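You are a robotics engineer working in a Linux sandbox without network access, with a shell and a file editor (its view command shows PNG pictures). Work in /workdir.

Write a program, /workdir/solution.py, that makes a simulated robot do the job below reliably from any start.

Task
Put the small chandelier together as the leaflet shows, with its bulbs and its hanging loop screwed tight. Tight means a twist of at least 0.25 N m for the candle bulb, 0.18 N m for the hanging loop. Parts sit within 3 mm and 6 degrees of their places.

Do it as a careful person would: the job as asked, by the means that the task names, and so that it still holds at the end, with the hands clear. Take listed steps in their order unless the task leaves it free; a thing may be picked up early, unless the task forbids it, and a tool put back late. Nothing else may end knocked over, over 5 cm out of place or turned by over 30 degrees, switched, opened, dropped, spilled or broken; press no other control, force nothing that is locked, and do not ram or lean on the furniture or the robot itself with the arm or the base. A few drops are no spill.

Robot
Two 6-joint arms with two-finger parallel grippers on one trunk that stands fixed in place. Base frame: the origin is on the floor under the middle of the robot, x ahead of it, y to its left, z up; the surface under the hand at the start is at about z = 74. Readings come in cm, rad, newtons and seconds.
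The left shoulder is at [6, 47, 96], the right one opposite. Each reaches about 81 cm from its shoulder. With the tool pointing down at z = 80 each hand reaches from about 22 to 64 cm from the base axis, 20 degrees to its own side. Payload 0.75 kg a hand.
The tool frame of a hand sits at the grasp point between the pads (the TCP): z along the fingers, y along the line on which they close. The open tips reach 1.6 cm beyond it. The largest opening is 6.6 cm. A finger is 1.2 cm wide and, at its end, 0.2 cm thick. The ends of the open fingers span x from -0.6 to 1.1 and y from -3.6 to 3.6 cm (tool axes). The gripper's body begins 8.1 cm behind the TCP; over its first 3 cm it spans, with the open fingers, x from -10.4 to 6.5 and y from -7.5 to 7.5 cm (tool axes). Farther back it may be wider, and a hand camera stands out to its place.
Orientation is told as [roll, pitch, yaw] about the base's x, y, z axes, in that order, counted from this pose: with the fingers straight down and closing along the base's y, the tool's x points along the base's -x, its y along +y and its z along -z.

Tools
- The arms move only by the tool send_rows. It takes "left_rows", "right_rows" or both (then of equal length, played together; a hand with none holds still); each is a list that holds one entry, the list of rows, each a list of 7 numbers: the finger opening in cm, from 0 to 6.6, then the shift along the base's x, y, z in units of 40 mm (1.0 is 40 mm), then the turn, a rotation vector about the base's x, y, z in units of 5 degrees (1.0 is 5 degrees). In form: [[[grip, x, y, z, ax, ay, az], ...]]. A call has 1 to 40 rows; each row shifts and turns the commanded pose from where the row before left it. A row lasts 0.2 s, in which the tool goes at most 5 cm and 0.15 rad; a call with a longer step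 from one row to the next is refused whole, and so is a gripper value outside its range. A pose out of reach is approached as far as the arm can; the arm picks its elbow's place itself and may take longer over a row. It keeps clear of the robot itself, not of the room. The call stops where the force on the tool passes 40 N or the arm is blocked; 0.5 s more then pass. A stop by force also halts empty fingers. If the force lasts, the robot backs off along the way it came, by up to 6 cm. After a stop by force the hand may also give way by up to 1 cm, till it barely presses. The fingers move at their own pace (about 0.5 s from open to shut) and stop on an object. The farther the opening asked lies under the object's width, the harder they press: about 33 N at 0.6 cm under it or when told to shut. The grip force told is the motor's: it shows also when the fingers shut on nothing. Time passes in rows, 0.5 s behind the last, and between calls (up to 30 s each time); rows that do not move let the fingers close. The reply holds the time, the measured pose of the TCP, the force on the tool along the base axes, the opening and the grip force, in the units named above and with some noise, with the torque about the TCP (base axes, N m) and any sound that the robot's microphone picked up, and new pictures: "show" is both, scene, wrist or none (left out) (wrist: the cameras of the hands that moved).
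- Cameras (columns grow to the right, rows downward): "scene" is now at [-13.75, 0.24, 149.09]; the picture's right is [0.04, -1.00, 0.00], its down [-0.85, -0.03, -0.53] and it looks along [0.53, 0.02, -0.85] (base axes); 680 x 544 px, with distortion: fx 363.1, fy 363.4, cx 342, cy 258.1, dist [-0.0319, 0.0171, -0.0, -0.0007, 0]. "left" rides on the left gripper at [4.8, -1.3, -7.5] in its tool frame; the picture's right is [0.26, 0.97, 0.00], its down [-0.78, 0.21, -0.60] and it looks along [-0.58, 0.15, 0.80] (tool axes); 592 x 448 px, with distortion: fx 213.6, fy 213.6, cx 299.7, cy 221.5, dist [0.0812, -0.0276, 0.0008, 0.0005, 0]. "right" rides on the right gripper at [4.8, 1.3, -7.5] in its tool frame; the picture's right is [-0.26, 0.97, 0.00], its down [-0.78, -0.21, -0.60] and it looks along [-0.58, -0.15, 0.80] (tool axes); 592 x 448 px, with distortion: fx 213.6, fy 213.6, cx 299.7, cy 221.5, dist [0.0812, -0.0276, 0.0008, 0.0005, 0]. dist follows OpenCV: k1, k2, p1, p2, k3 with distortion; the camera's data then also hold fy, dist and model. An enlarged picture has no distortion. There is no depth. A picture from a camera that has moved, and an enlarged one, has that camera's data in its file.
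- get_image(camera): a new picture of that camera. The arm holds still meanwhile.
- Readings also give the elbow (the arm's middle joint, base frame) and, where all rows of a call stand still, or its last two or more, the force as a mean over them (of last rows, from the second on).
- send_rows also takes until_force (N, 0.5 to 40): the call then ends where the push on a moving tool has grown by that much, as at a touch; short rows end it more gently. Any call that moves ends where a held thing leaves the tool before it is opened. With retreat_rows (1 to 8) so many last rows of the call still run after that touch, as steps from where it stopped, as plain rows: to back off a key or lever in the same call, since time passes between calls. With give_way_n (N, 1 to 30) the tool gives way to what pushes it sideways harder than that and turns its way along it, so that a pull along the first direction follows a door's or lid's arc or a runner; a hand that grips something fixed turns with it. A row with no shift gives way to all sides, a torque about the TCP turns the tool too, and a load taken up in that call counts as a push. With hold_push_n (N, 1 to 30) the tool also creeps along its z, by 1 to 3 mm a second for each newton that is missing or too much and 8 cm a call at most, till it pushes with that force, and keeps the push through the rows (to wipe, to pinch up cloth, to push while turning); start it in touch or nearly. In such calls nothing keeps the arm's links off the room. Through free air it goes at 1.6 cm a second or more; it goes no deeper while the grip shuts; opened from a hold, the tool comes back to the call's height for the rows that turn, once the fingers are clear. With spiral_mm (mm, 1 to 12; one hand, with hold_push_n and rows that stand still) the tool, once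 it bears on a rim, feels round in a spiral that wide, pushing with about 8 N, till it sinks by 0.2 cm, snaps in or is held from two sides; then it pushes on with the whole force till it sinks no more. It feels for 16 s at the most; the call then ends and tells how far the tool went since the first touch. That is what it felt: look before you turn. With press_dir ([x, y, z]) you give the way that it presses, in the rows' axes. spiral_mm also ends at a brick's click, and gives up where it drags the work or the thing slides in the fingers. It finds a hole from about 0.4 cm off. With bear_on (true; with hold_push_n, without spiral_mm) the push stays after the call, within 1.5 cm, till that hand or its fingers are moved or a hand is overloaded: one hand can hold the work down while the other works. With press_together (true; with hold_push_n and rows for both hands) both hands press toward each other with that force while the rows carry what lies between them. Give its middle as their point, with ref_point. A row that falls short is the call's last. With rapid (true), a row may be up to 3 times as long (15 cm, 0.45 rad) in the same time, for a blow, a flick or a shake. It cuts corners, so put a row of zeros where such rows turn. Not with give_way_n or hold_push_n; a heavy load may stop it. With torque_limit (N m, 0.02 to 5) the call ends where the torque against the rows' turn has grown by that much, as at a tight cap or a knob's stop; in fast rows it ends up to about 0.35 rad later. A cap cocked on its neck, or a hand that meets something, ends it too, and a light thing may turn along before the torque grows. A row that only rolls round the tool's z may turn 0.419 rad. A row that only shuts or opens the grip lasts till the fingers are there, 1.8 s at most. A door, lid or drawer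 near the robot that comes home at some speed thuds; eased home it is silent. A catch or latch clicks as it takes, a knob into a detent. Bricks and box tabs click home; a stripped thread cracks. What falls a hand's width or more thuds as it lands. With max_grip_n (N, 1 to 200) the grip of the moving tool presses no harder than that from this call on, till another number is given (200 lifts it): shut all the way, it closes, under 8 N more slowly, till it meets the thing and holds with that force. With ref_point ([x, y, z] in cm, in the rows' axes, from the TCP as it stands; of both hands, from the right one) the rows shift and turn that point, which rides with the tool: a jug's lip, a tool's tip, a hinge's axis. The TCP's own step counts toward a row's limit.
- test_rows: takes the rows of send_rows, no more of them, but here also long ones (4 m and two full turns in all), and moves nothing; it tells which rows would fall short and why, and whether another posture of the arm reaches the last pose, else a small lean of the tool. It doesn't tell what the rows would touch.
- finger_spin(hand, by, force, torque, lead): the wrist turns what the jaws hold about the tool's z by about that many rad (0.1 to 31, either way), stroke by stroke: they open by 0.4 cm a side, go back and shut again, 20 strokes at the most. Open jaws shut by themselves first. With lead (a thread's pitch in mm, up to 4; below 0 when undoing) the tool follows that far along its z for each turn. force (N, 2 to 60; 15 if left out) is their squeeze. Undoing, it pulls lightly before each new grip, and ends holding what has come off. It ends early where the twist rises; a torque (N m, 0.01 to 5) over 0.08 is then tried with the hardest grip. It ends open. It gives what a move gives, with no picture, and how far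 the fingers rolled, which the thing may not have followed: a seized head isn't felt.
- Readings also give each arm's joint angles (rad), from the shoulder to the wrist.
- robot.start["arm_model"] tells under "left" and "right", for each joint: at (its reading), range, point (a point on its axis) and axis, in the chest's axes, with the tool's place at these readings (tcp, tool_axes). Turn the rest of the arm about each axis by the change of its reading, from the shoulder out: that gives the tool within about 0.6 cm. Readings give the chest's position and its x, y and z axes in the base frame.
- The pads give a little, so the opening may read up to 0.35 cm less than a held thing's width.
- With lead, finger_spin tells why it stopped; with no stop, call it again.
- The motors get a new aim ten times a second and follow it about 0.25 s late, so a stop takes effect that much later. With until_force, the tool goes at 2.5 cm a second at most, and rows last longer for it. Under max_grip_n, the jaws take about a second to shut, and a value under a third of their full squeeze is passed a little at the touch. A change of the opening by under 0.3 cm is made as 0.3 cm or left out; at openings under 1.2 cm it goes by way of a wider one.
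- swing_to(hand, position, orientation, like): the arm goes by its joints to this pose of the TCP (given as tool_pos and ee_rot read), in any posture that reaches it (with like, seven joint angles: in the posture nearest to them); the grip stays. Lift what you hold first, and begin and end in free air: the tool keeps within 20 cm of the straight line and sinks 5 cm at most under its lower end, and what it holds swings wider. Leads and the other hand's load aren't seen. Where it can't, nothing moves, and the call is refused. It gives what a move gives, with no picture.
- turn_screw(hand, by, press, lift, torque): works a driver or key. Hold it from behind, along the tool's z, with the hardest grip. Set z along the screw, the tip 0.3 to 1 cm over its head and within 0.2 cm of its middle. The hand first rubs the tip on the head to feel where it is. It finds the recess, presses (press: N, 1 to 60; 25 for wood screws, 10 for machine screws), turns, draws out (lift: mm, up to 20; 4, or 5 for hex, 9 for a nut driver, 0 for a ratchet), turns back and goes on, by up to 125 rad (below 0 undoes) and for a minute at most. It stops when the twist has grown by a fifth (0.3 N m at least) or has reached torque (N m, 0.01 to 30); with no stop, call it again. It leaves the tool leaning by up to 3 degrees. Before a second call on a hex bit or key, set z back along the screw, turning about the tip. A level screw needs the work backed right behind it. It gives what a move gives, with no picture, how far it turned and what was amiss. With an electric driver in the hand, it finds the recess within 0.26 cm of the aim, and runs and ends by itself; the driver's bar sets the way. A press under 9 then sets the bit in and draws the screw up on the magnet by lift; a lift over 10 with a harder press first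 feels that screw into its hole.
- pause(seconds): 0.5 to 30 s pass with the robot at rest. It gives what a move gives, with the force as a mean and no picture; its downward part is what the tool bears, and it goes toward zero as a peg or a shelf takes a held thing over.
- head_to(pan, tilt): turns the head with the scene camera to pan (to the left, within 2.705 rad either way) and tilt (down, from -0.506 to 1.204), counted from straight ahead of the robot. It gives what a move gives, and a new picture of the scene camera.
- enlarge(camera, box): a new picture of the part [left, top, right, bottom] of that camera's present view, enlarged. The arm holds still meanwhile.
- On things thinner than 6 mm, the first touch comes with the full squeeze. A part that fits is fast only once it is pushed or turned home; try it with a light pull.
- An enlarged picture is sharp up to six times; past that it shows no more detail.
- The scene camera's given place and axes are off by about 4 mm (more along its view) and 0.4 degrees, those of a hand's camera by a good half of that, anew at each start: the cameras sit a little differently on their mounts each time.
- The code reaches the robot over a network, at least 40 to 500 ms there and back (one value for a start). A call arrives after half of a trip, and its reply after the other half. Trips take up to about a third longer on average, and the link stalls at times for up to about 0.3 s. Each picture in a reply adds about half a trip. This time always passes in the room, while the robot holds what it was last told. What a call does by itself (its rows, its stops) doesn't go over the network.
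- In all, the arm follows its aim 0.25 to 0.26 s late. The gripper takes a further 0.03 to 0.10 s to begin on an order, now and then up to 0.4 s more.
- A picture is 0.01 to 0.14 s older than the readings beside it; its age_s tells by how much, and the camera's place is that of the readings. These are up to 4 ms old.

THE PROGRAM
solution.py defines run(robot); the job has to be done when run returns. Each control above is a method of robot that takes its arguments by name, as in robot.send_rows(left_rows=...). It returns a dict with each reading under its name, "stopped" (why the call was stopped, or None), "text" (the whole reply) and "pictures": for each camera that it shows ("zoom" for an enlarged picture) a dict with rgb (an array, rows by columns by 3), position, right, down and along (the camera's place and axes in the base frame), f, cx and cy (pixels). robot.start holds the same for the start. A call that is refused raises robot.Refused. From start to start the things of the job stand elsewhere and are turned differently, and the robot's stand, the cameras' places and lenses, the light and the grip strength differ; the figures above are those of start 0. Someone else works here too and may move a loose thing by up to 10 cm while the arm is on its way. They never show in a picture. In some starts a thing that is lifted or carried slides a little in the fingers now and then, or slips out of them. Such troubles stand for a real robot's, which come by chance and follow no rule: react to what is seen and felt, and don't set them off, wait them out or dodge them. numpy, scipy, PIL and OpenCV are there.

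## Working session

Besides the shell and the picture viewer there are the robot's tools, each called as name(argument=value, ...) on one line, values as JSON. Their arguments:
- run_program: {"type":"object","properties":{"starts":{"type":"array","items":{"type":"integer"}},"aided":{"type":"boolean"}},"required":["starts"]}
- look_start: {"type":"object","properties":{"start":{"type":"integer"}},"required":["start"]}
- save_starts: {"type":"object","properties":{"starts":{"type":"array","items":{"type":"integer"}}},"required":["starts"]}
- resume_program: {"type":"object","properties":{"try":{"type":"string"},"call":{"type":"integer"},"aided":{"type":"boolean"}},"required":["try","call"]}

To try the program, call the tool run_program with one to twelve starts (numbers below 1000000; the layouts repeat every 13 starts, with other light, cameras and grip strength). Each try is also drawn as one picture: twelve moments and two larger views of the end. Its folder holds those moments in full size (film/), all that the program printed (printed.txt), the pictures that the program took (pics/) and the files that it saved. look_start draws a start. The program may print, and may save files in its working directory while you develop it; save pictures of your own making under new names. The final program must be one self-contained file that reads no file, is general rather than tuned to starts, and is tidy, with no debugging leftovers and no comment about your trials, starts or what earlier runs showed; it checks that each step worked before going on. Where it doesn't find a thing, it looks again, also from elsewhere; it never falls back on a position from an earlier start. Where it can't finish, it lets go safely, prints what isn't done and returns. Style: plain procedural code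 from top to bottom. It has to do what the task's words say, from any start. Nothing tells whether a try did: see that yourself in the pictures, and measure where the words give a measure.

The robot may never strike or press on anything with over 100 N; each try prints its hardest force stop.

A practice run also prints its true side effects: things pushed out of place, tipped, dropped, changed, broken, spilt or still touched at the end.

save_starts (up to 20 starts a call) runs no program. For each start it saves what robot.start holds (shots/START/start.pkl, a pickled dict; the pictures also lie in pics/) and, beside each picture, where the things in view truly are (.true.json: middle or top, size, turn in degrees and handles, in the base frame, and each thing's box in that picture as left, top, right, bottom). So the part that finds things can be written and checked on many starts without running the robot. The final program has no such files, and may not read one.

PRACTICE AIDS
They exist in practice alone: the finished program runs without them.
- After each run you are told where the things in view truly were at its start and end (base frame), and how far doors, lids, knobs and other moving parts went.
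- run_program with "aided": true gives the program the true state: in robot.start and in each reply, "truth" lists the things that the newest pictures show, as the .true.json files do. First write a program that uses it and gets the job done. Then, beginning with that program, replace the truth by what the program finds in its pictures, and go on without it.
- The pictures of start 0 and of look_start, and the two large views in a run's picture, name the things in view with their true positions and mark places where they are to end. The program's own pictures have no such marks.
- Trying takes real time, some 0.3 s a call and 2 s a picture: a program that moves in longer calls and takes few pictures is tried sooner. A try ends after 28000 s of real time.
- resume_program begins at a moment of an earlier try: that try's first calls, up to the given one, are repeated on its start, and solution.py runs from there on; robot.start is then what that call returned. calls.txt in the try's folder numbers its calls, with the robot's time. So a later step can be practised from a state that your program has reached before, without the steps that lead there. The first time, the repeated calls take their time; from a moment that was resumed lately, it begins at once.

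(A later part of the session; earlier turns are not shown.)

```bash
cd /workdir && cat src/g_plan.py src/h_slots.py
```

```text
# ---------------------------------------------------------------- clear ways and grasps

# Points on the robot's own stand and on the wall beside the table.
ROOM = np.array([(x, y, z) for x, z in ((17.5, 83), (17.5, 80), (17.5, 77), (15, 83), (12, 83), (9, 83))
                 for y in np.arange(-60, 61, 1.5)]
                + [(x, 67, z) for x in range(10, 95, 3) for z in range(76, 125, 3)], float)
ARM_MARGINS = np.array([0, 0.1, 0, 0.1, 0.7, 0.7, 0.7, 0.4, 1.5])
# Where each kind is held: the height on it, how far past the tool's point that lies, and its width there.
PINCH = {"frame": (6.7, 0.7, 1.91), "sleeve": (6.3, 0.4, 2.78), "collar": (0.85, 1.0, 4.77), "loop": (1.0, 0.95, 2.37),
         "cup": (1.1, 0.9, 5.56), "bulb": (4.33, 0.5, 3.29), "shade": (8.2, 0.4, 5.95), "ring": (4.71, 0.05, 0.64)}
LEANS = (0, 20, -20, 32, -32, 41, -41, -48, 55, -55, 64, -64, 75, -75,
         90, -90, 106, -106, 120, -120, 133, -133, 140, -140)
UPTURNED_LEANS = (150, -150, 165, -165, 180)
STAND_OFF, LIFT = 5.5, 2.5


def surroundings(arm, skip=()):
    """Points on all that an arm must keep clear of."""
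    points = [apply(where(t), SKINS[t["kind"]]) for t in THINGS if not any(among(n, [arm, *skip]) for n in lineage(t))]
    return cKDTree(np.vstack(points + [ROOM]))


def load_of(arm):
    """Points, in the tool's axes, on what the hand holds."""
    held = [apply(inverse(arm["T"]) @ where(t), SKINS[t["kind"]]) for t in THINGS if among(arm, lineage(t))]
    return np.vstack(held + [np.zeros((0, 3))])


def distances(shape, points):
    """How far each convex solid of a shape is from the nearest point, up to a few cm."""
    found = []
    for s in shape:
        near = points[norm(points - apply(s["T"], s["middle"])) < s["radius"] + 3.5]
        found.append((apply(inverse(s["T"]), near) @ s["planes"][:, :3].T + s["planes"][:, 3]).max(1).min(initial=9.0))
    return np.array(found)


def clearance(arm, q, width, world, load=()):
    """The room to spare round the hand, the forearm and the load at joint angles q."""
    T, shape = pose_at(arm, q), arm_shape(arm["hand"], q, width)
    points = apply(inverse(T), world.data)
    points = points[(points[:, 2] < 5) & ((points[:, 2] < -12) | (points[:, 0] ** 2 + points[:, 1] ** 2 < 220))]
    above = np.array([apply(T @ s["T"], s["corners"])[:, 2].min() - TABLE for s in shape])
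    spare = (np.minimum(distances(shape, points), np.where(ARM_MARGINS, above, 0.2 + 5 * above)) - ARM_MARGINS).min()
    if len(load):
        load = apply(T, load[::1 + len(load) // 400])
        spare = min(spare, world.query(load, distance_upper_bound=3)[0].min() - 0.3, load[:, 2].min() - TABLE + 0.5)
    return spare


def travel_length(a, b):
    return np.sqrt((((a - b) * LEVERS) ** 2).sum(-1))


def raised(arm, q, height, back=0.0):
    """Joint angles for the tool so much higher, drawn toward the shoulder as far as its reach demands."""
    T, inward = pose_at(arm, q), -rz(q[0])[:, 0]
    tries = (joints_to(arm, shifted(T, height * UP + more * inward)) for more in back + np.arange(0, 16, 1.0))
    return next((q for q in tries if within_range(q)), None)


def route(arm, start, goal, width, world, load, wanted=1.6):
    """The shortest clear way between two sets of joint angles, by raised stops; None where there is none."""
    stops = [raised(arm, q, height, back) for q in (start, goal, (start + goal) / 2)
             for height in (0.5, 3, 7, 12, 17, 23) for back in (0, 7, 16)]
    stops = np.array([start, goal] + [q for q in stops if q is not None])
    ends = np.array([clearance(arm, q, width, world, load) for q in (start, goal)])

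    def is_clear(a, b):
        steps = np.linspace(a, b, int(travel_length(a, b) / 1.8) + 2)
        return all(clearance(arm, q, width, world, load)
                   >= min(wanted, *(ends - 0.3 + 0.12 * travel_length(stops[:2], q)))
                   for q in steps[np.argsort(np.arange(len(steps)) % 5, kind="stable")])

    costs, cleared = travel_length(stops[:, None], stops[None]) + 6, set()
    for _ in range(400):
        before, way = dijkstra(costs, indices=0, return_predecessors=True)[1], [1]
        if before[1] < 0:
            break
        while way[0]:
            way.insert(0, before[way[0]])
        for i, j in zip(way, way[1:]):
            if (i, j) not in cleared and not is_clear(stops[i], stops[j]):
                costs[i, j] = 0
                if j != 1 and not is_clear(stops[j], stops[j]):
                    costs[:, j] = 0
                break
            cleared.add((i, j))
        else:
            return stops[way[1:]]
    return route(arm, start, goal, width, world, load, wanted - 0.8) if wanted > 0.5 else None


def grasp_pose(kind, lean, skew=0, higher=0.0, shallower=0.0):
    """The tool's pose in a part's axes: the jaws across its axis, the fingers leaning away from it."""
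    height, depth, _ = PINCH[kind]
    if kind in ("cup", "collar") and abs(lean) > 125:
        height = 0.55
    return (pose((0, 0, height + higher), rx(skew * DEG) @ ry(np.pi + lean * DEG))
            @ pose((-0.15 * abs(np.sign(lean)), 0, shallower - depth)))


def grasps_for(thing):
    leans = LEANS + (UPTURNED_LEANS if where(thing)[2, 2] < -0.6 else ())
    return [grasp_pose(thing["kind"], lean) for lean in leans]


def opening_for(kind, grasp):
    taper = 0.7 * max(0, apply(grasp, (0, 0, 1.2))[2] - 5.2) if kind == "bulb" else 0
    return min(OPEN, PINCH[kind][2] + 1.3 + 3.5 * abs(grasp[2, 1]) - taper)


def stand_off(tool, height=STAND_OFF):
    """The pose from which the open jaws come down round a part."""
    return shifted(tool, height * unit(UP - tool[:3, 1] * tool[2, 1]))


def comfort(q):
    """A penalty for a nearly straight elbow or wrist and for joints near their ends."""
    return (-np.maximum(0, 1 - np.minimum(q - JOINT_LOW, JOINT_HIGH - q) / [0.2, 0.2, 0.45, 0.8, 0.45, 0.4]) ** 2
            @ [0.5, 0.5, 0.5, 0.5, 0.8, 0.5])


def best_hold(arm, kind, T, grasp, world, rise=LIFT, spins=None):
    """The best spin of a grasp for a part at T, with room to lift it by rise and to raise the open hand.

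    Gives a rating of up to 1 and the spun grasp, or None.
    """
    options, opening = [], opening_for(kind, grasp)
    level = heading(T[2, :2]) if abs(T[2, 2]) < 0.99 else -heading(T[:3, 0])
    for spin in level / DEG + np.arange(0, 360, 12) if spins is None else spins:
        spun = pose(R=rz(spin * DEG)) @ grasp
        tool, joints = T @ spun, []
        for U in (tool, shifted(tool, rise * UP), stand_off(tool)):
            joints.append(joints_to(arm, U) if tool[2, 2] < -0.1 and abs(tool[2, 1]) < 0.57 else JOINT_LOW)
            if not within_range(joints[-1], 0.03):
                break
        else:
            ease = (1 + min(comfort(q) for q in joints)
                    - 0.5 * (1 + tool[2, 2]) - 1.5 * abs(tool[2, 1]) - abs(grasp[2, 1]))
            options.append((ease + 0.1 * min(0, tool[2, 0]), spun, joints))
    best = None
    for ease, spun, joints in sorted(options, key=lambda option: -option[0]):
        if best and ease <= best[0]:
            break
        spare = 1.2
        for q in joints:
            spare = min(spare, clearance(arm, q, opening, world)) if spare > 0.1 else spare
        if spare > 0.1 and (not best or ease - (1.2 - spare) ** 2 > best[0]):
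            best = (ease - (1.2 - spare) ** 2, spun)
    return best


def rise_for(thing):
    """How far a part must be lifted to come clear of the table and of any peg that it is on."""
    others = np.vstack([apply(where(t), SKINS[t["kind"]]) for t in THINGS if t is not thing] + [ROOM])
    top = others[norm((others - middle_of(thing))[:, :2]) < 1.1, 2].max(initial=TABLE)
    return max(LIFT, top + HOVER - apply(where(thing), SKINS[thing["kind"]])[:, 2].min())


def over_ring(kind, T, grasp):
    """Whether the jaws have to come down on either side of the loop's ring."""
    return kind == "loop" and T[2, 2] > 0.95 and grasp[2, 2] < -0.9


def best_pick(arm, thing, grasp, world):
    kind, T = thing["kind"], where(thing)
    return best_hold(arm, kind, T, grasp, world, rise_for(thing), (0, 180) if over_ring(kind, T, grasp) else None)


def best_repick(arm, kind, T, grasp, world):
    """As best_pick, for a part that is yet to be set down at T and may be spun anyhow there."""
    if not over_ring(kind, T, grasp):
        return best_hold(arm, kind, T, grasp, world)
    holds = [best_hold(arm, kind, T, grasp, world, LIFT, (spin, spin + 180)) for spin in range(0, 180, 30)]
    return (np.mean([hold[0] if hold else -4 for hold in holds]), grasp) if any(holds) else None


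def best_put(arm, kind, place, grasp, world):
    """As best_hold, for setting a part at a place. The loop goes on from above, and rights itself on the table."""
    if kind == "loop" and place["T"][2, 2] > 0.95:
        lean = np.arctan2(grasp[2, 0], -grasp[2, 2]) / DEG
        if abs(lean) > (1 if "slot" in place else 65):
            return None
        grasp = grasp_pose(kind, np.clip(np.round(lean), -46, 40))
    return best_hold(arm, kind, place["T"], grasp, world, place.get("rise", LIFT))


def free_places(thing, avoid=()):
    """Resting poses for a part at open spots: some for each arm and some between them."""
    kind = thing["kind"]
    spots = np.array([(x, y) for x in range(26, 69, 2) for y in range(-52, 53, 2)], float)
    taken = [apply(where(t), SKINS[t["kind"]])[:, :2] for t in THINGS if t is not thing]
    size = norm(SKINS[kind] - MIDDLES[kind]).max() if kind in ("bulb", "loop") else PINCH[kind][2] / 2
    room = cKDTree(np.vstack(taken + list(avoid))).query(spots)[0] - size
    spots, room = spots[room > 2.5], np.minimum(room[room > 2.5], 9)
    reaches = np.array([norm(spots - shoulder(hand)[:2]) for hand in HANDS])
    whim = np.random.default_rng(len(STATE["tried"])).random(len(spots)) * 0.3 * len(STATE["tried"])
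    detour, chosen = 0.03 * norm(spots - middle_of(thing)[:2]) + whim, []
    for own, other in (reaches, reaches[::-1]):
        for awkward in (0.3 * np.maximum(np.abs(own - 42) - 6, 0),
                        np.maximum(own - 53, 0) + 0.7 * np.maximum(other - 62, 0)):
            fresh = (spot for spot in spots[np.argsort(awkward + detour - room)]
                     if all(norm(spot - s) > 6 for s in chosen))
            for _, spot in zip(range(2), fresh):
                chosen.append(spot)
    rests = RESTS[kind][:1] + [T for T in TUMBLED[kind] if not 0.1 < abs(T[2, 2]) < 0.95
                               and T[2, 2] > where(thing)[2, 2] - 0.5]
    rests = [pose(R=rz(a)) @ T for T in rests for a in ([0] if abs(T[2, 2]) > 0.95 else np.arange(8) * np.pi / 4)]
    return [dict(T=shifted(T, np.r_[spot - apply(T, MIDDLES[kind])[:2], 0])) for spot in chosen for T in rests]


def manner(kind, hand, grasp):
    """What tells one way of holding a part from another, whatever its spin."""
    return kind, hand, round(np.arctan2(grasp[2, 0], -grasp[2, 2]) / DEG)


def plan_carry(thing, goals, stops, skip, holds=None):
    """The first carry of the cheapest chain of carries that takes a part to one of the goals, by way of the stops.

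    The things in skip are taken to be out of the way. Gives None where there is no such chain.
    """
    kind, places = thing["kind"], [dict(T=where(thing)), *goals, *stops]
    worlds = {hand: surroundings(ARM[hand], [thing, *skip]) for hand in HANDS}
    holds = holds or [(hand, grasp) for hand in HANDS for grasp in grasps_for(thing)]
    count, tilts = len(places), np.arccos([0.9999 * place["T"][2, 2] for place in places])[:, None] / DEG
    likely = (np.abs(tilts - np.arccos([-0.9999 * grasp[2, 2] for _, grasp in holds]) / DEG)
              < np.where(tilts < 20, 82, 54))
    likely &= np.array([[norm((place["T"][:3, 3] - shoulder(hand))[:2]) < 80 for hand, _ in holds] for place in places])
    costs, rated = np.zeros((count + len(holds),) * 2), {}
    costs[:count, count:], costs[count:, :count] = 1.2 * likely, 1.2 * likely.T
    while goals:
        total, before = dijkstra(costs, indices=0, return_predecessors=True)
        way = [1 + int(np.argmin(total[1:1 + len(goals)]))]
        if total[way[0]] > 12:
            return None
        while way[0]:
            way.insert(0, int(before[way[0]]))
        fresh = [link for link in zip(way, way[1:]) if link not in rated]
        if not fresh:
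            grasp, place, there = rated[0, way[1]][1], places[way[2]], rated[way[1], way[2]][1]
            return dict(thing=thing, arm=ARM[holds[way[1] - count][0]], cost=total[way[-1]], grasp=grasp, place=place,
                        there=there, tools=[where(thing) @ grasp, place["T"] @ there])
        i, j = fresh[0] if fresh[0][0] == 0 else fresh[-1]
        (hand, grasp), place = holds[max(i, j) - count], places[min(i, j)]
        if min(i, j) == 0:
            hold = best_pick(ARM[hand], thing, grasp, worlds[hand])
        elif i > j:
            hold = best_put(ARM[hand], kind, place, grasp, worlds[hand])
        else:
            hold = best_repick(ARM[hand], kind, place["T"], grasp, worlds[hand])
        repeats = STATE["tried"].count(manner(kind, hand, grasp))
        rated[i, j], costs[i, j] = hold, 2.2 - hold[0] + 0.05 * min(repeats, 6) ** 2 if hold else 0
    return None


def plan_rough(thing, goals, skip):
    """As plan_carry, for a part that can only be had askew or off its middle; riskier grasps come in after troubles."""
    rng, rated, kind, T = np.random.default_rng(STATE["troubles"]), [], thing["kind"], where(thing)
    widest = ([150, 62, 3.0, 0.6] if kind == "bulb"
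              else [150, 15 if abs(T[2, 2]) > 0.85 else 35, 0.2 * PINCH[kind][0], 0.6])
    worlds = {hand: surroundings(ARM[hand], [t for t in skip if t is not thing]) for hand in HANDS
              if norm(middle_of(thing) - shoulder(hand)) < 84}
    for lean, skew, higher, shallower in rng.uniform([-1, -1, -1, 0], 1, (6000, 4)) ** [1, 1, 3, 2] * widest:
        grasp = grasp_pose(kind, lean, skew, min(higher, 2.3), shallower)
        beyond = max(0, apply(inverse(grasp), PINCH[kind][0] * UP)[2] - PINCH[kind][1])
        risk = 0.5 * abs(higher) + beyond * (1 + 5 * abs(grasp[2, 1]))
        holds = [(best_hold(ARM[hand], kind, T, grasp, world, 0), hand) for hand, world in worlds.items()
                 if risk < 1.2 + 0.7 * STATE["troubles"]]
        rated += [(hold[0] - risk, hand, grasp) for hold, hand in holds if hold]
        if len(rated) > 60:
            break
    holds = [entry[1:] for entry in sorted(rated, key=lambda entry: -entry[0])[:4]]
    return plan_carry(thing, goals, (), skip, holds) if holds else None


# ---------------------------------------------------------------- where the frame has to stand

TRAIL = 20.7
FOOTPRINT = np.unique(np.round(SKINS["frame"][:, :2] * 1.5) / 1.5 @ [1, 1j])


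def flat(T):
    return T[0, 3] + 1j * T[1, 3], heading(T[:3, 0])


def trailed(hub, yaw, k, goal):
    """Where the frame stands (a complex number and an angle) after its socket k was drawn straight to a goal."""
    bearing = yaw + k * 120 * DEG
    move = goal - hub - ARM_LENGTH * np.exp(1j * bearing)
    bearing = np.angle(move) - 2 * np.arctan(np.tan(wrap(np.angle(move) - bearing) / 2) * np.exp(-np.abs(move) / TRAIL))
    return goal - ARM_LENGTH * np.exp(1j * bearing), bearing - k * 120 * DEG


def socket_at(hub, yaw, k):
    return hub + ARM_LENGTH * np.exp(1j * (yaw + k * 120 * DEG))


def reaches_to(spot):
    return np.abs([spot - shoulder(hand)[:2] @ [1, 1j] for hand in HANDS])


def out_of_reach(hub, yaw):
    """By how many cm a stand of the frame misses that one arm or the other gets at each screw from above."""
    screws = [hub] + [socket_at(hub, yaw, k) for k in range(3)]
    return np.max([np.maximum(np.abs(reaches_to(spot).min(0) - 42) - 12, 23 - spot.real) for spot in screws], 0)


def ways_to_stand(frame, free_sockets):
    """Ways to a stand within reach: their first drag (socket, goal), the ground they need and the parts on it."""
    rng, count = np.random.default_rng(STATE["troubles"]), 300000
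    stands, sockets, goals, costs = [flat(frame["T"])], rng.choice(free_sockets, (2, count)), [], 0
    for k, used in zip(sockets, (np.arange(count) % 3 > 0, True)):
        hub, yaw = stands[-1]
        move = used * (7 * rng.normal(size=(count, 2)) @ [1, 1j] + (34 - hub) * rng.random(count))
        goals.append(socket_at(hub, yaw, k) + move)
        reach = np.maximum(reaches_to(goals[-1]), reaches_to(goals[-1] - move)).min(0)
        pushed = -(move / np.exp(1j * (yaw + k * 120 * DEG))).real
        costs += used * (1 + 0.03 * np.abs(move) + 0.15 * np.maximum(pushed - 3, 0) + 0.06 * np.maximum(reach - 55, 0)
                         + 9 * ((reach > 73) | (goals[-1].real < 22.5)))
        stands.append(trailed(hub, yaw, k, goals[-1]))
    costs += (3 * np.maximum(out_of_reach(*stands[-1]), 0) + 0.15 * np.maximum(out_of_reach(*stands[-1]), -2)
              + 0.08 * np.abs(stands[-1][0].imag))
    others = [thing for thing in THINGS if not among(frame, lineage(thing))]
    grounds = [apply(where(thing), SKINS[thing["kind"]][::3])[:, :2] for thing in others]
    ways = {}
    for i in np.r_[np.argsort(costs)[:60], rng.permutation(np.flatnonzero(costs < costs.min() + 2.5))[:340]]:
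        passed, drags = stands[:1], [(k[i], goal[i]) for k, goal in zip(sockets, goals)][int(i % 3 == 0):]
        for k, goal in drags:
            passed += zip(*trailed(*passed[-1], k, np.linspace(socket_at(*passed[-1], k), goal, 16)[1:]))
        hub, yaw = passed[-1]
        swept = np.concatenate([h + FOOTPRINT[::2] * np.exp(1j * a) for h, a in passed[1:]]
                               + [hub + 7 * np.exp(1j * RING)])
        swept = np.c_[swept.real, swept.imag]
        tree = cKDTree(swept)
        in_way = [t for t, ground in zip(others, grounds) if tree.query(ground, distance_upper_bound=2)[0].min() < 1.6]
        way = (costs[i] + sum(1 if t["kind"] in PINCH else 20 for t in in_way), drags[0], swept, in_way)
        sort = (drags[0][0], np.round(drags[0][1] / 8))
        ways[sort] = min(way, ways.get(sort, way), key=lambda entry: entry[0])
    return [way[1:] for way in sorted(ways.values(), key=lambda entry: entry[0]) if way[0] < 20]


def plan_drag(frame, k, goal, skip):
    """The arm and the tool's poses for drawing a socket to a goal; None where no hand has room and reach for it."""
    start, rated = flat(frame["T"]), []
    spots = np.linspace(socket_at(*start, k), goal, 5)
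    along = unit(np.array([(goal - spots[0]).real, (goal - spots[0]).imag]))
    stands = [pose((hub.real, hub.imag, TABLE), rz(yaw)) for hub, yaw in zip(*trailed(*start, k, spots))]
    own = np.vstack([apply(inverse(frame["T"]) @ where(t), SKINS[t["kind"]])
                     for t in THINGS if among(frame, lineage(t))])
    own = own[(norm(own[:, :2] - SOCKETS[k][:2, 3]) > 1.2) | (own[:, 2] < SEAT)]
    for arm in ARM.values():
        still = surroundings(arm, [frame, *skip]).data
        worlds = [cKDTree(np.vstack([still, apply(T, own)])) for T in stands]
        for lean in (0, 30, -30, 45, -45, 58, -58):
            tools, ratings = [], []
            for T, world in zip(stands, worlds):
                T = pose((T @ SOCKETS[k])[:3, 3])
                spins = heading(tools[-1][:3, 1]) / DEG - 90 + np.array([0, -9, 9, -18, 18]) if tools else None
                hold = best_hold(arm, "frame", T, grasp_pose("frame", lean), world, 0, spins)
                if hold is None:
                    break
                tools.append(T @ hold[1])
                ratings.append(hold[0] + 0.3 * abs(tools[-1][:2, 1] @ along))
            else:
                grasp = inverse(frame["T"]) @ tools[0]
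                cost = 0.05 * STATE["tried"].count(manner("frame", arm["hand"], grasp)) ** 2 - min(ratings)
                rated.append(dict(thing=frame, arm=arm, cost=cost, grasp=grasp, tools=tools, place=dict(T=stands[-1])))
    return min(rated, key=lambda move: move["cost"], default=None)


# ---------------------------------------------------------------- the places on the frame

HOVER = 2.0
ORDER = ("sleeve", "collar", "loop", "cup", "bulb", "shade")
# Each thread's length, its advance for each rad, the twist (N m) that counts as tight and the hold for turning it.
THREADS = {"bulb": dict(length=0.9, lead=0.04, twist=0.25, handle="bulb"),
           "loop": dict(length=0.6, lead=0.021, twist=0.18, handle="ring")}
SQUEEZE = {"bulb": 25, "shade": 25}


def make_slots():
    """The places in the leaflet's order: where a part is let go, and how far above that it enters and is clear."""
    def slot(kind, T, height, entry, clear=0.0):
        return dict(kind=kind, T=T @ pose((0, 0, height)), entry=entry, clear=max(entry, clear))

    return ([slot("sleeve", pose(), SEAT, ROD_TOP - SEAT), slot("collar", pose(), SEAT + 8, ROD_TOP - SEAT - 8),
             slot("loop", pose(), ROD_TOP - 0.6, 0.6)]
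            + [slot("cup", S, SEAT, SOCKET_TOP - SEAT) for S in SOCKETS]
            + [slot("bulb", S, SOCKET_TOP - 0.48, 0.48) for S in SOCKETS]
            + [slot("shade", S, SEAT + 0.43, 1.25, 9.7) for S in SOCKETS])


def slots_for(kind):
    return [slot for slot in STATE["slots"] if slot["kind"] == kind]


def part_in(slot):
    return next((thing for thing in THINGS if thing.get("slot") is slot), None)


def is_slack(thing):
    return thing["kind"] in THREADS and not thing.get("tight")


def undone():
    return [slot for slot in STATE["slots"] if part_in(slot) is None or is_slack(part_in(slot))]


def loose_parts():
    return [thing for thing in THINGS if thing["kind"] in TUMBLED and thing.get("slot") is None]


def held_by(arm):
    return next((thing for thing in THINGS if thing["parent"] is arm), None)
```

```bash
cd /workdir && sed -n 1,300p src/i_move.py
```

```text
# ---------------------------------------------------------------- moving a hand

def checked(reply):
    if reply["stopped"]:
        raise Trouble(reply["stopped"])


def travel(arm, T, pace=3.5):
    """Take the tool to T by a clear way."""
    arm["drift"] = np.zeros(6)
    goal = joints_to(arm, T)
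    way = route(arm, arm["q"], goal, max(arm["width"], arm["grip"]), surroundings(arm), load_of(arm))
    if way is None or not within_range(goal, -0.08):
        raise Trouble("found no clear way for the %s arm" % arm["hand"])
    if arm["adrift"]:
        swing(arm, arm["aim"])
    checked(drive(arm, way, pace))


def glide(arm, T, pace=1.2, free=True):
    """Move the tool straight to T."""
    step = gap(arm["T"], T)
    count = int(norm(step[:3]) / 1.5 + norm(step[3:]) / 0.15) + 1
    way = np.array([joints_to(arm, arm["T"] @ nudge(step * k / count)) for k in range(count + 1)])
    if np.abs(np.diff(way, axis=0)).max() > 1.2:
        raise Trouble("the %s wrist would flip" % arm["hand"])
    checked(drive(arm, way[1:], pace, free))


def creep(arm, T, free=True):
    """One cautious step of feedback toward T; a joint that has to turn back first takes up most of its play."""
    q = arm["q"]
    miss, (middle, play) = joints_to(arm, T) - q, lag_band(arm, q)
    sense, lag = np.sign(miss), joints_for(arm["hand"], arm["aim"]) - q - middle
    push = np.maximum(sense * lag + np.maximum(0.7 * np.abs(miss), 0.1 * play), 0.6 * play + np.abs(miss))
    lag = np.where(np.abs(miss) * LEVERS > 0.03, sense * push, lag)
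    lag = np.clip(lag, -play - 1.0 / LEVERS, play + 1.0 / LEVERS)
    checked(send(arm, [chain(arm["hand"], q + middle + lag)[0]]))
    if free:
        moved = arm["q"] - q
        learn_lag(arm, (lag - moved - np.sign(moved) * play) * (np.abs(moved) * LEVERS > 0.12), np.sign(moved) / play)


def settle(arm, T, tolerance, pace=0.5):
    """Glide to T and creep on until the tool is within the tolerance."""
    glide(arm, T, pace)
    for _ in range(7):
        if norm((arm["T"] - T)[:3, 3] * [1, 1, 0.5]) < tolerance:
            break
        creep(arm, T)
    trace("settled", None, _, (arm["T"] - T)[:3, 3]) if _ > 3 else 0
    if norm((arm["T"] - T)[:3, 3]) > 0.6:
        raise Trouble("the %s hand is held up" % arm["hand"])


def pressing(arm):
    """By how many cm the aim lies lower than it would need to for sinking freely."""
    middle, play = lag_band(arm, arm["q"])
    slack = np.clip(joints_for(arm["hand"], arm["aim"]) - arm["q"], middle - play, middle + play)
    return (chain(arm["hand"], arm["q"] + slack)[0] - arm["aim"])[2, 3]


def park(arm):
    goal = joints_for(arm["hand"], PARKED[arm["hand"]])
    if travel_length(arm["q"], goal) > 6:
        travel(arm, pose_at(arm, goal), 4.5)
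        swing(arm, arm["aim"])


def set_grip(arm, width, force=200):
    arm["grip"] = width
    send(arm, [arm["aim"]], max_grip_n=force)


def relax(arm):
    send(arm, [at_ease(arm)])


def roll(arm, angle, step, **options):
    """Turn the last joint alone, by step rad a row."""
    count = int(abs(angle) / step) + 1
    row = np.r_[arm["grip"], 0, 0, 0, arm["aim"][:3, 2] * angle / (5 * DEG) / count].tolist()
    return play_rows(arm, [row] * count, arm["aim"] @ pose(R=rz(angle)), **options)


def twist_in(arm, reply):
    """The torque against turning the tool forward."""
    return -arm["aim"][:3, 2] @ reply[arm["hand"] + "_wrist_torque"]


# ---------------------------------------------------------------- keeping track of things

def reparent(thing, parent):
    thing.update(T=(pose() if parent is None else inverse(where(parent))) @ where(thing), parent=parent, level=False)


def forget(thing):
    THINGS[:] = [other for other in THINGS if other is not thing]


def is_seen(thing, share=0.55):
    return thing["sighted"] >= 15 and thing["found"] >= share * thing["sighted"]


def observe(arm, views, loose):
    """Locate the hand and the loose things in the views, and learn from it about the arm."""
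    arm["drift"] = np.zeros(6)
    arm["T"], arm["spread"] = pose_at(arm, arm["q"]), spread(0.25, 0.6)
    free = [arm] + loose + [view["eye"] for view in views[1:]]
    priors = [n["T"] for n in free]
    fixed = [thing for thing in landmarks() if not among(arm, lineage(thing))]
    search(arm, views[:1], fixed, everything(), 1000)
    for thing in loose:
        search(thing, views, family_of(thing), everything(), 1500)
    fit(free, views, landmarks(), everything(), priors, (5, 3, 2))
    for thing, prior in zip(loose, priors[1:]):
        if not is_seen(thing, 0.75 if thing["kind"] == "frame" else 0.88):
            scatter = np.random.default_rng(0).normal(size=(7, 6)) * np.linspace(0, 1.5, 7)[:, None]
            refit(thing, views, [prior @ nudge(thing["spread"] @ d) for d in scatter])
            fit(free, views, landmarks(), everything(), priors, (3, 2))
    counts, seen = [dict(found=thing["found"], sighted=thing["sighted"]) for thing in landmarks()], arm["T"]
    if all(q is None or travel_length(q, arm["q"]) > 10 for q, _, _ in arm["sightings"]):
        add_sighting(arm, arm["q"], views[0], fixed, everything())
        learn_errors(arm)
    model = pose_at(arm, arm["q"])
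    arm["T"], arm["drift"] = seen, np.r_[seen[:3, 3] - model[:3, 3], turn_vector(seen[:3, :3] @ model[:3, :3].T)]
    for thing, count in zip(landmarks(), counts):
        thing.update(count)
        if thing["parent"] is None and thing["sighted"] > 30 and not is_seen(thing, 0.25) and not among(thing, loose):
            thing["doubts"] = thing.get("doubts", 0) + 1
            STATE["stale"] |= thing["doubts"] < 3
            trace("DOUBT", None, thing["kind"], middle_of(thing), count)
    trace("obs", views, *[x for n, P in zip([arm] + loose, priors) for x in (n.get("kind", "")[:2], gap(P, n["T"]))], ["%d/%d" % (t["found"], t["sighted"]) for t in loose])


def play_in_jaws(thing, scale=1.0):
    """The uncertainty of a pinched part's pose: it slides and tips between the pads."""
    pads = inverse(thing["T"]) @ pose((0, 0, 0.5))
    R, p = pads[:3, :3], pads[:3, 3]
    return np.block([[R, np.cross(p, R.T).T], [0 * R, R]]) @ spread([0.3, 0.1, 0.3], [3, 6, 3]) * scale


def look_at_load(arm, thing, also=()):
    """Locate the held part in the jaws, searching widely if it has slid. Tells whether it was seen."""
    views, before = [hand_view(arm), close_view(middle_of(thing))], thing["T"]
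    thing["spread"] = play_in_jaws(thing)
    observe(arm, views, [thing, *also])
    if not is_seen(thing, 0.7):
        thing["spread"] = play_in_jaws(thing, 2.5)
        tips = [turned(angle * DEG) for turned in (ry, rz) for angle in (-60, -40, -20, 0, 20, 40, 60)]
        refit(thing, views, [pose((0, 0, 0.5), R) @ pose((0, 0, -0.5)) @ before for R in tips])
        thing["spread"] = play_in_jaws(thing)
        observe(arm, views, [thing, *also])
    if not is_seen(thing):
        thing["T"] = before
    return is_seen(thing)


def resting(kind, T):
    """The pose in which a part comes to rest when it is let go on the table at T."""
    near = min(RESTS[kind] + TUMBLED[kind],
               key=lambda U: abs(np.arccos(0.9999 * U[2, 2]) - np.arccos(0.9999 * T[2, 2])))
    axis = 0 if abs(near[2, 2]) > 0.99 else 2
    near = pose(R=rz(heading(T[:3, axis]) - heading(near[:3, axis]))) @ near
    return shifted(near, (apply(T, MIDDLES[kind] * axis / 2) - apply(near, MIDDLES[kind] * axis / 2)) * [1, 1, 0])


def stand_at(frame, T, wide):
    frame.update(on_table("frame", pose((T[0, 3], T[1, 3], TABLE), rz(heading(T[:3, 0]))), wide))


def locate_frame(frame, view):
    """Follow the frame, with all that is on it, to where the view shows it."""
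    others = [n for n in everything() if not among(frame, lineage(n))]
    refit(frame, [view], [found["T"] @ A for found in find(view, "frame", 1, others) for A in ARMS])
    stand_at(frame, frame["T"], 0.15)


def missing_kinds():
    return [kind for kind, count in COUNTS.items() if len(things_of(kind)) < count]


def look_closely(thing, sight):
    """Make sure of a part seen along a line of sight, and of how it lies, by a hand's camera and the head's."""
    kind, guess, T, views, cameras = thing["kind"], thing["T"], pose(middle_of(thing)), [], []
    stances = [pose(R=ry(np.pi + lean * DEG)) @ pose((0, 0, -9)) for lean in (0, 25, -25, -45, -60)]
    holds = [(best_hold(arm, kind, T, stance, surroundings(arm), 0), arm)
             for arm in ARM.values() if not held_by(arm) for stance in stances]
    if any(hold for hold, _ in holds):
        _, stance, arm = max([(*hold, arm) for hold, arm in holds if hold], key=lambda entry: entry[0])
        arm["grip"] = opening_for(kind, stance)
        travel(arm, T @ stance)
        cameras.append(node(arm["T"], spread(0.25, 0.6), None, arm["shape"]))
        views.append(dict(hand_view(arm), eye=node(arm["eye"]["T"], None, cameras[0]), own=cameras[:1]))
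        park(arm)
    views.append(close_view(T[:3, 3]))
    cameras.append(views[-1]["eye"])
    for camera, view in zip(cameras, views):
        covariance = fit([camera], [view], [other for other in landmarks() if other is not thing], everything())
        camera["spread"] = np.linalg.cholesky(covariance + MODEL_NOISE)
    lying = ways_to_lie(thing, RESTS[kind] + TUMBLED[kind], 20, sight)
    thing.update(on_table(kind, lying[0]))
    refit(thing, views, lying[1:], cameras)
    trace("lying", views, kind, middle_of(thing), thing["T"][2, 2], thing["found"], thing["sighted"])
    if not is_seen(thing, 0.8):
        level = dict(thing)
        thing.update(aloft(kind, guess), level=False)
        settle_pose(thing, views, cameras)
        trace("aloft", views, kind, middle_of(thing), thing["T"][2, 2], thing["found"], thing["sighted"])
        if 2 * thing["found"] - thing["sighted"] < 2.15 * level["found"] - level["sighted"]:
            thing.update(level)
    return is_seen(thing)


def find_missing(view):
    """Look for what is missing: in the places that a part may have dropped into, on the table and on other things."""
    known = list(THINGS)
    for slot in STATE["slots"]:
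        if slot.get("begun") and part_in(slot) is None and slot["kind"] in missing_kinds():
            thing = node(slot["T"], spread(0.1, [2, 2, 0.1]), things_of("frame")[0], SHAPES[slot["kind"]],
                         kind=slot["kind"], slot=slot)
            fit([thing], [view], [thing], everything() + [thing], reaches=(4, 2))
            if is_seen(thing, 0.7) and sits_well(thing, slot):
                THINGS.append(thing)
    for kind in missing_kinds():
        lying = RESTS[kind] + TUMBLED.get(kind, [])
        for rests, least in ((lying, 0.62), (PERCHES.get(kind), 0.6), (lying, 0.45)):
            THINGS.extend(find(view, kind, COUNTS[kind] - len(things_of(kind)), everything(), rests, least))
    eye = where(view["eye"])[:3, 3]
    for thing in loose_parts():
        if not among(thing, known):
            for arm in ARM.values():
                park(arm)
            if not look_closely(thing, middle_of(thing) - eye):
                forget(thing)


def is_gone(thing, view):
    """Whether the view clearly does not show the thing where it is thought to be."""
    before, thing["spread"] = thing["T"], spread(0.15, 2)
    fit([thing], [view], [thing], everything(), reaches=(4, 2))
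    thing["T"] = before
    if thing.get("level"):
        thing["spread"] = on_table(thing["kind"], before)["spread"]
    return thing["sighted"] >= 15 and not is_seen(thing)


def refresh():
    """With the arms parked, find again whatever is not where it was thought to be; if need be, from the hands."""
    view = overview()
    for frame in things_of("frame"):
        locate_frame(frame, view)
    for thing in landmarks():
        if (thing["kind"] != "frame" and (thing["parent"] is None or ("slot" in thing and is_slack(thing)))
                and is_gone(thing, view)):
            trace("lost", None, thing["kind"], middle_of(thing), thing["found"], thing["sighted"])
            forget(thing)
    find_missing(view)
    for thing in [thing for thing in THINGS if "slot" in thing and is_gone(thing, view)]:
        trace("unseen", None, thing["kind"], middle_of(thing), thing["found"], thing["sighted"])
        if find(view, thing["kind"], 1, everything(), RESTS[thing["kind"]] + TUMBLED[thing["kind"]], 0.55):
            forget(thing)
            find_missing(view)
    trace("refreshed", [view], missing_kinds())
    for hand, arm in ARM.items():
        for q in SURVEY_JOINTS * [-SIDE[hand], 1, 1, -SIDE[hand], 1, -SIDE[hand]]:
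            if missing_kinds():
                travel(arm, pose_at(arm, q))
                view = hand_view(arm)
                observe(arm, [view], [])
                find_missing(view)
        park(arm)
    STATE["stale"] = False


# ---------------------------------------------------------------- handling the parts

def approach(arm, thing, grasp, loose):
    """Bring the open jaws round a thing, after a look from close by that it is still there."""
    park(ARM[OTHER[arm["hand"]]])
    planned, arm["grip"] = where(thing) @ grasp, opening_for(thing["kind"], grasp)
    travel(arm, stand_off(planned))
    observe(arm, [hand_view(arm)], loose)
    if not is_seen(thing, 0.75) or not thing.get("level"):
        views = [hand_view(arm), close_view(planned[:3, 3])]
        if thing["parent"] is None:
            settle_pose(thing, views)
        observe(arm, views, loose)
    moved = gap(planned, where(thing) @ grasp)
    if among(thing, loose_parts()) and not is_seen(thing):
        forget(thing)
    if STATE["stale"] or not is_seen(thing) or norm(moved[:3]) > 1.2 or norm(moved[3:]) > 20 * DEG:
        raise Trouble("the %s or a thing near it is not where it was" % thing["kind"])
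    settle(arm, stand_off(where(thing) @ grasp, 3.4 if thing["kind"] == "shade" else 2.2), 0.18, pace=1.0)
    settle(arm, where(thing) @ grasp, 0.12)


def pinch(arm, kind):
```

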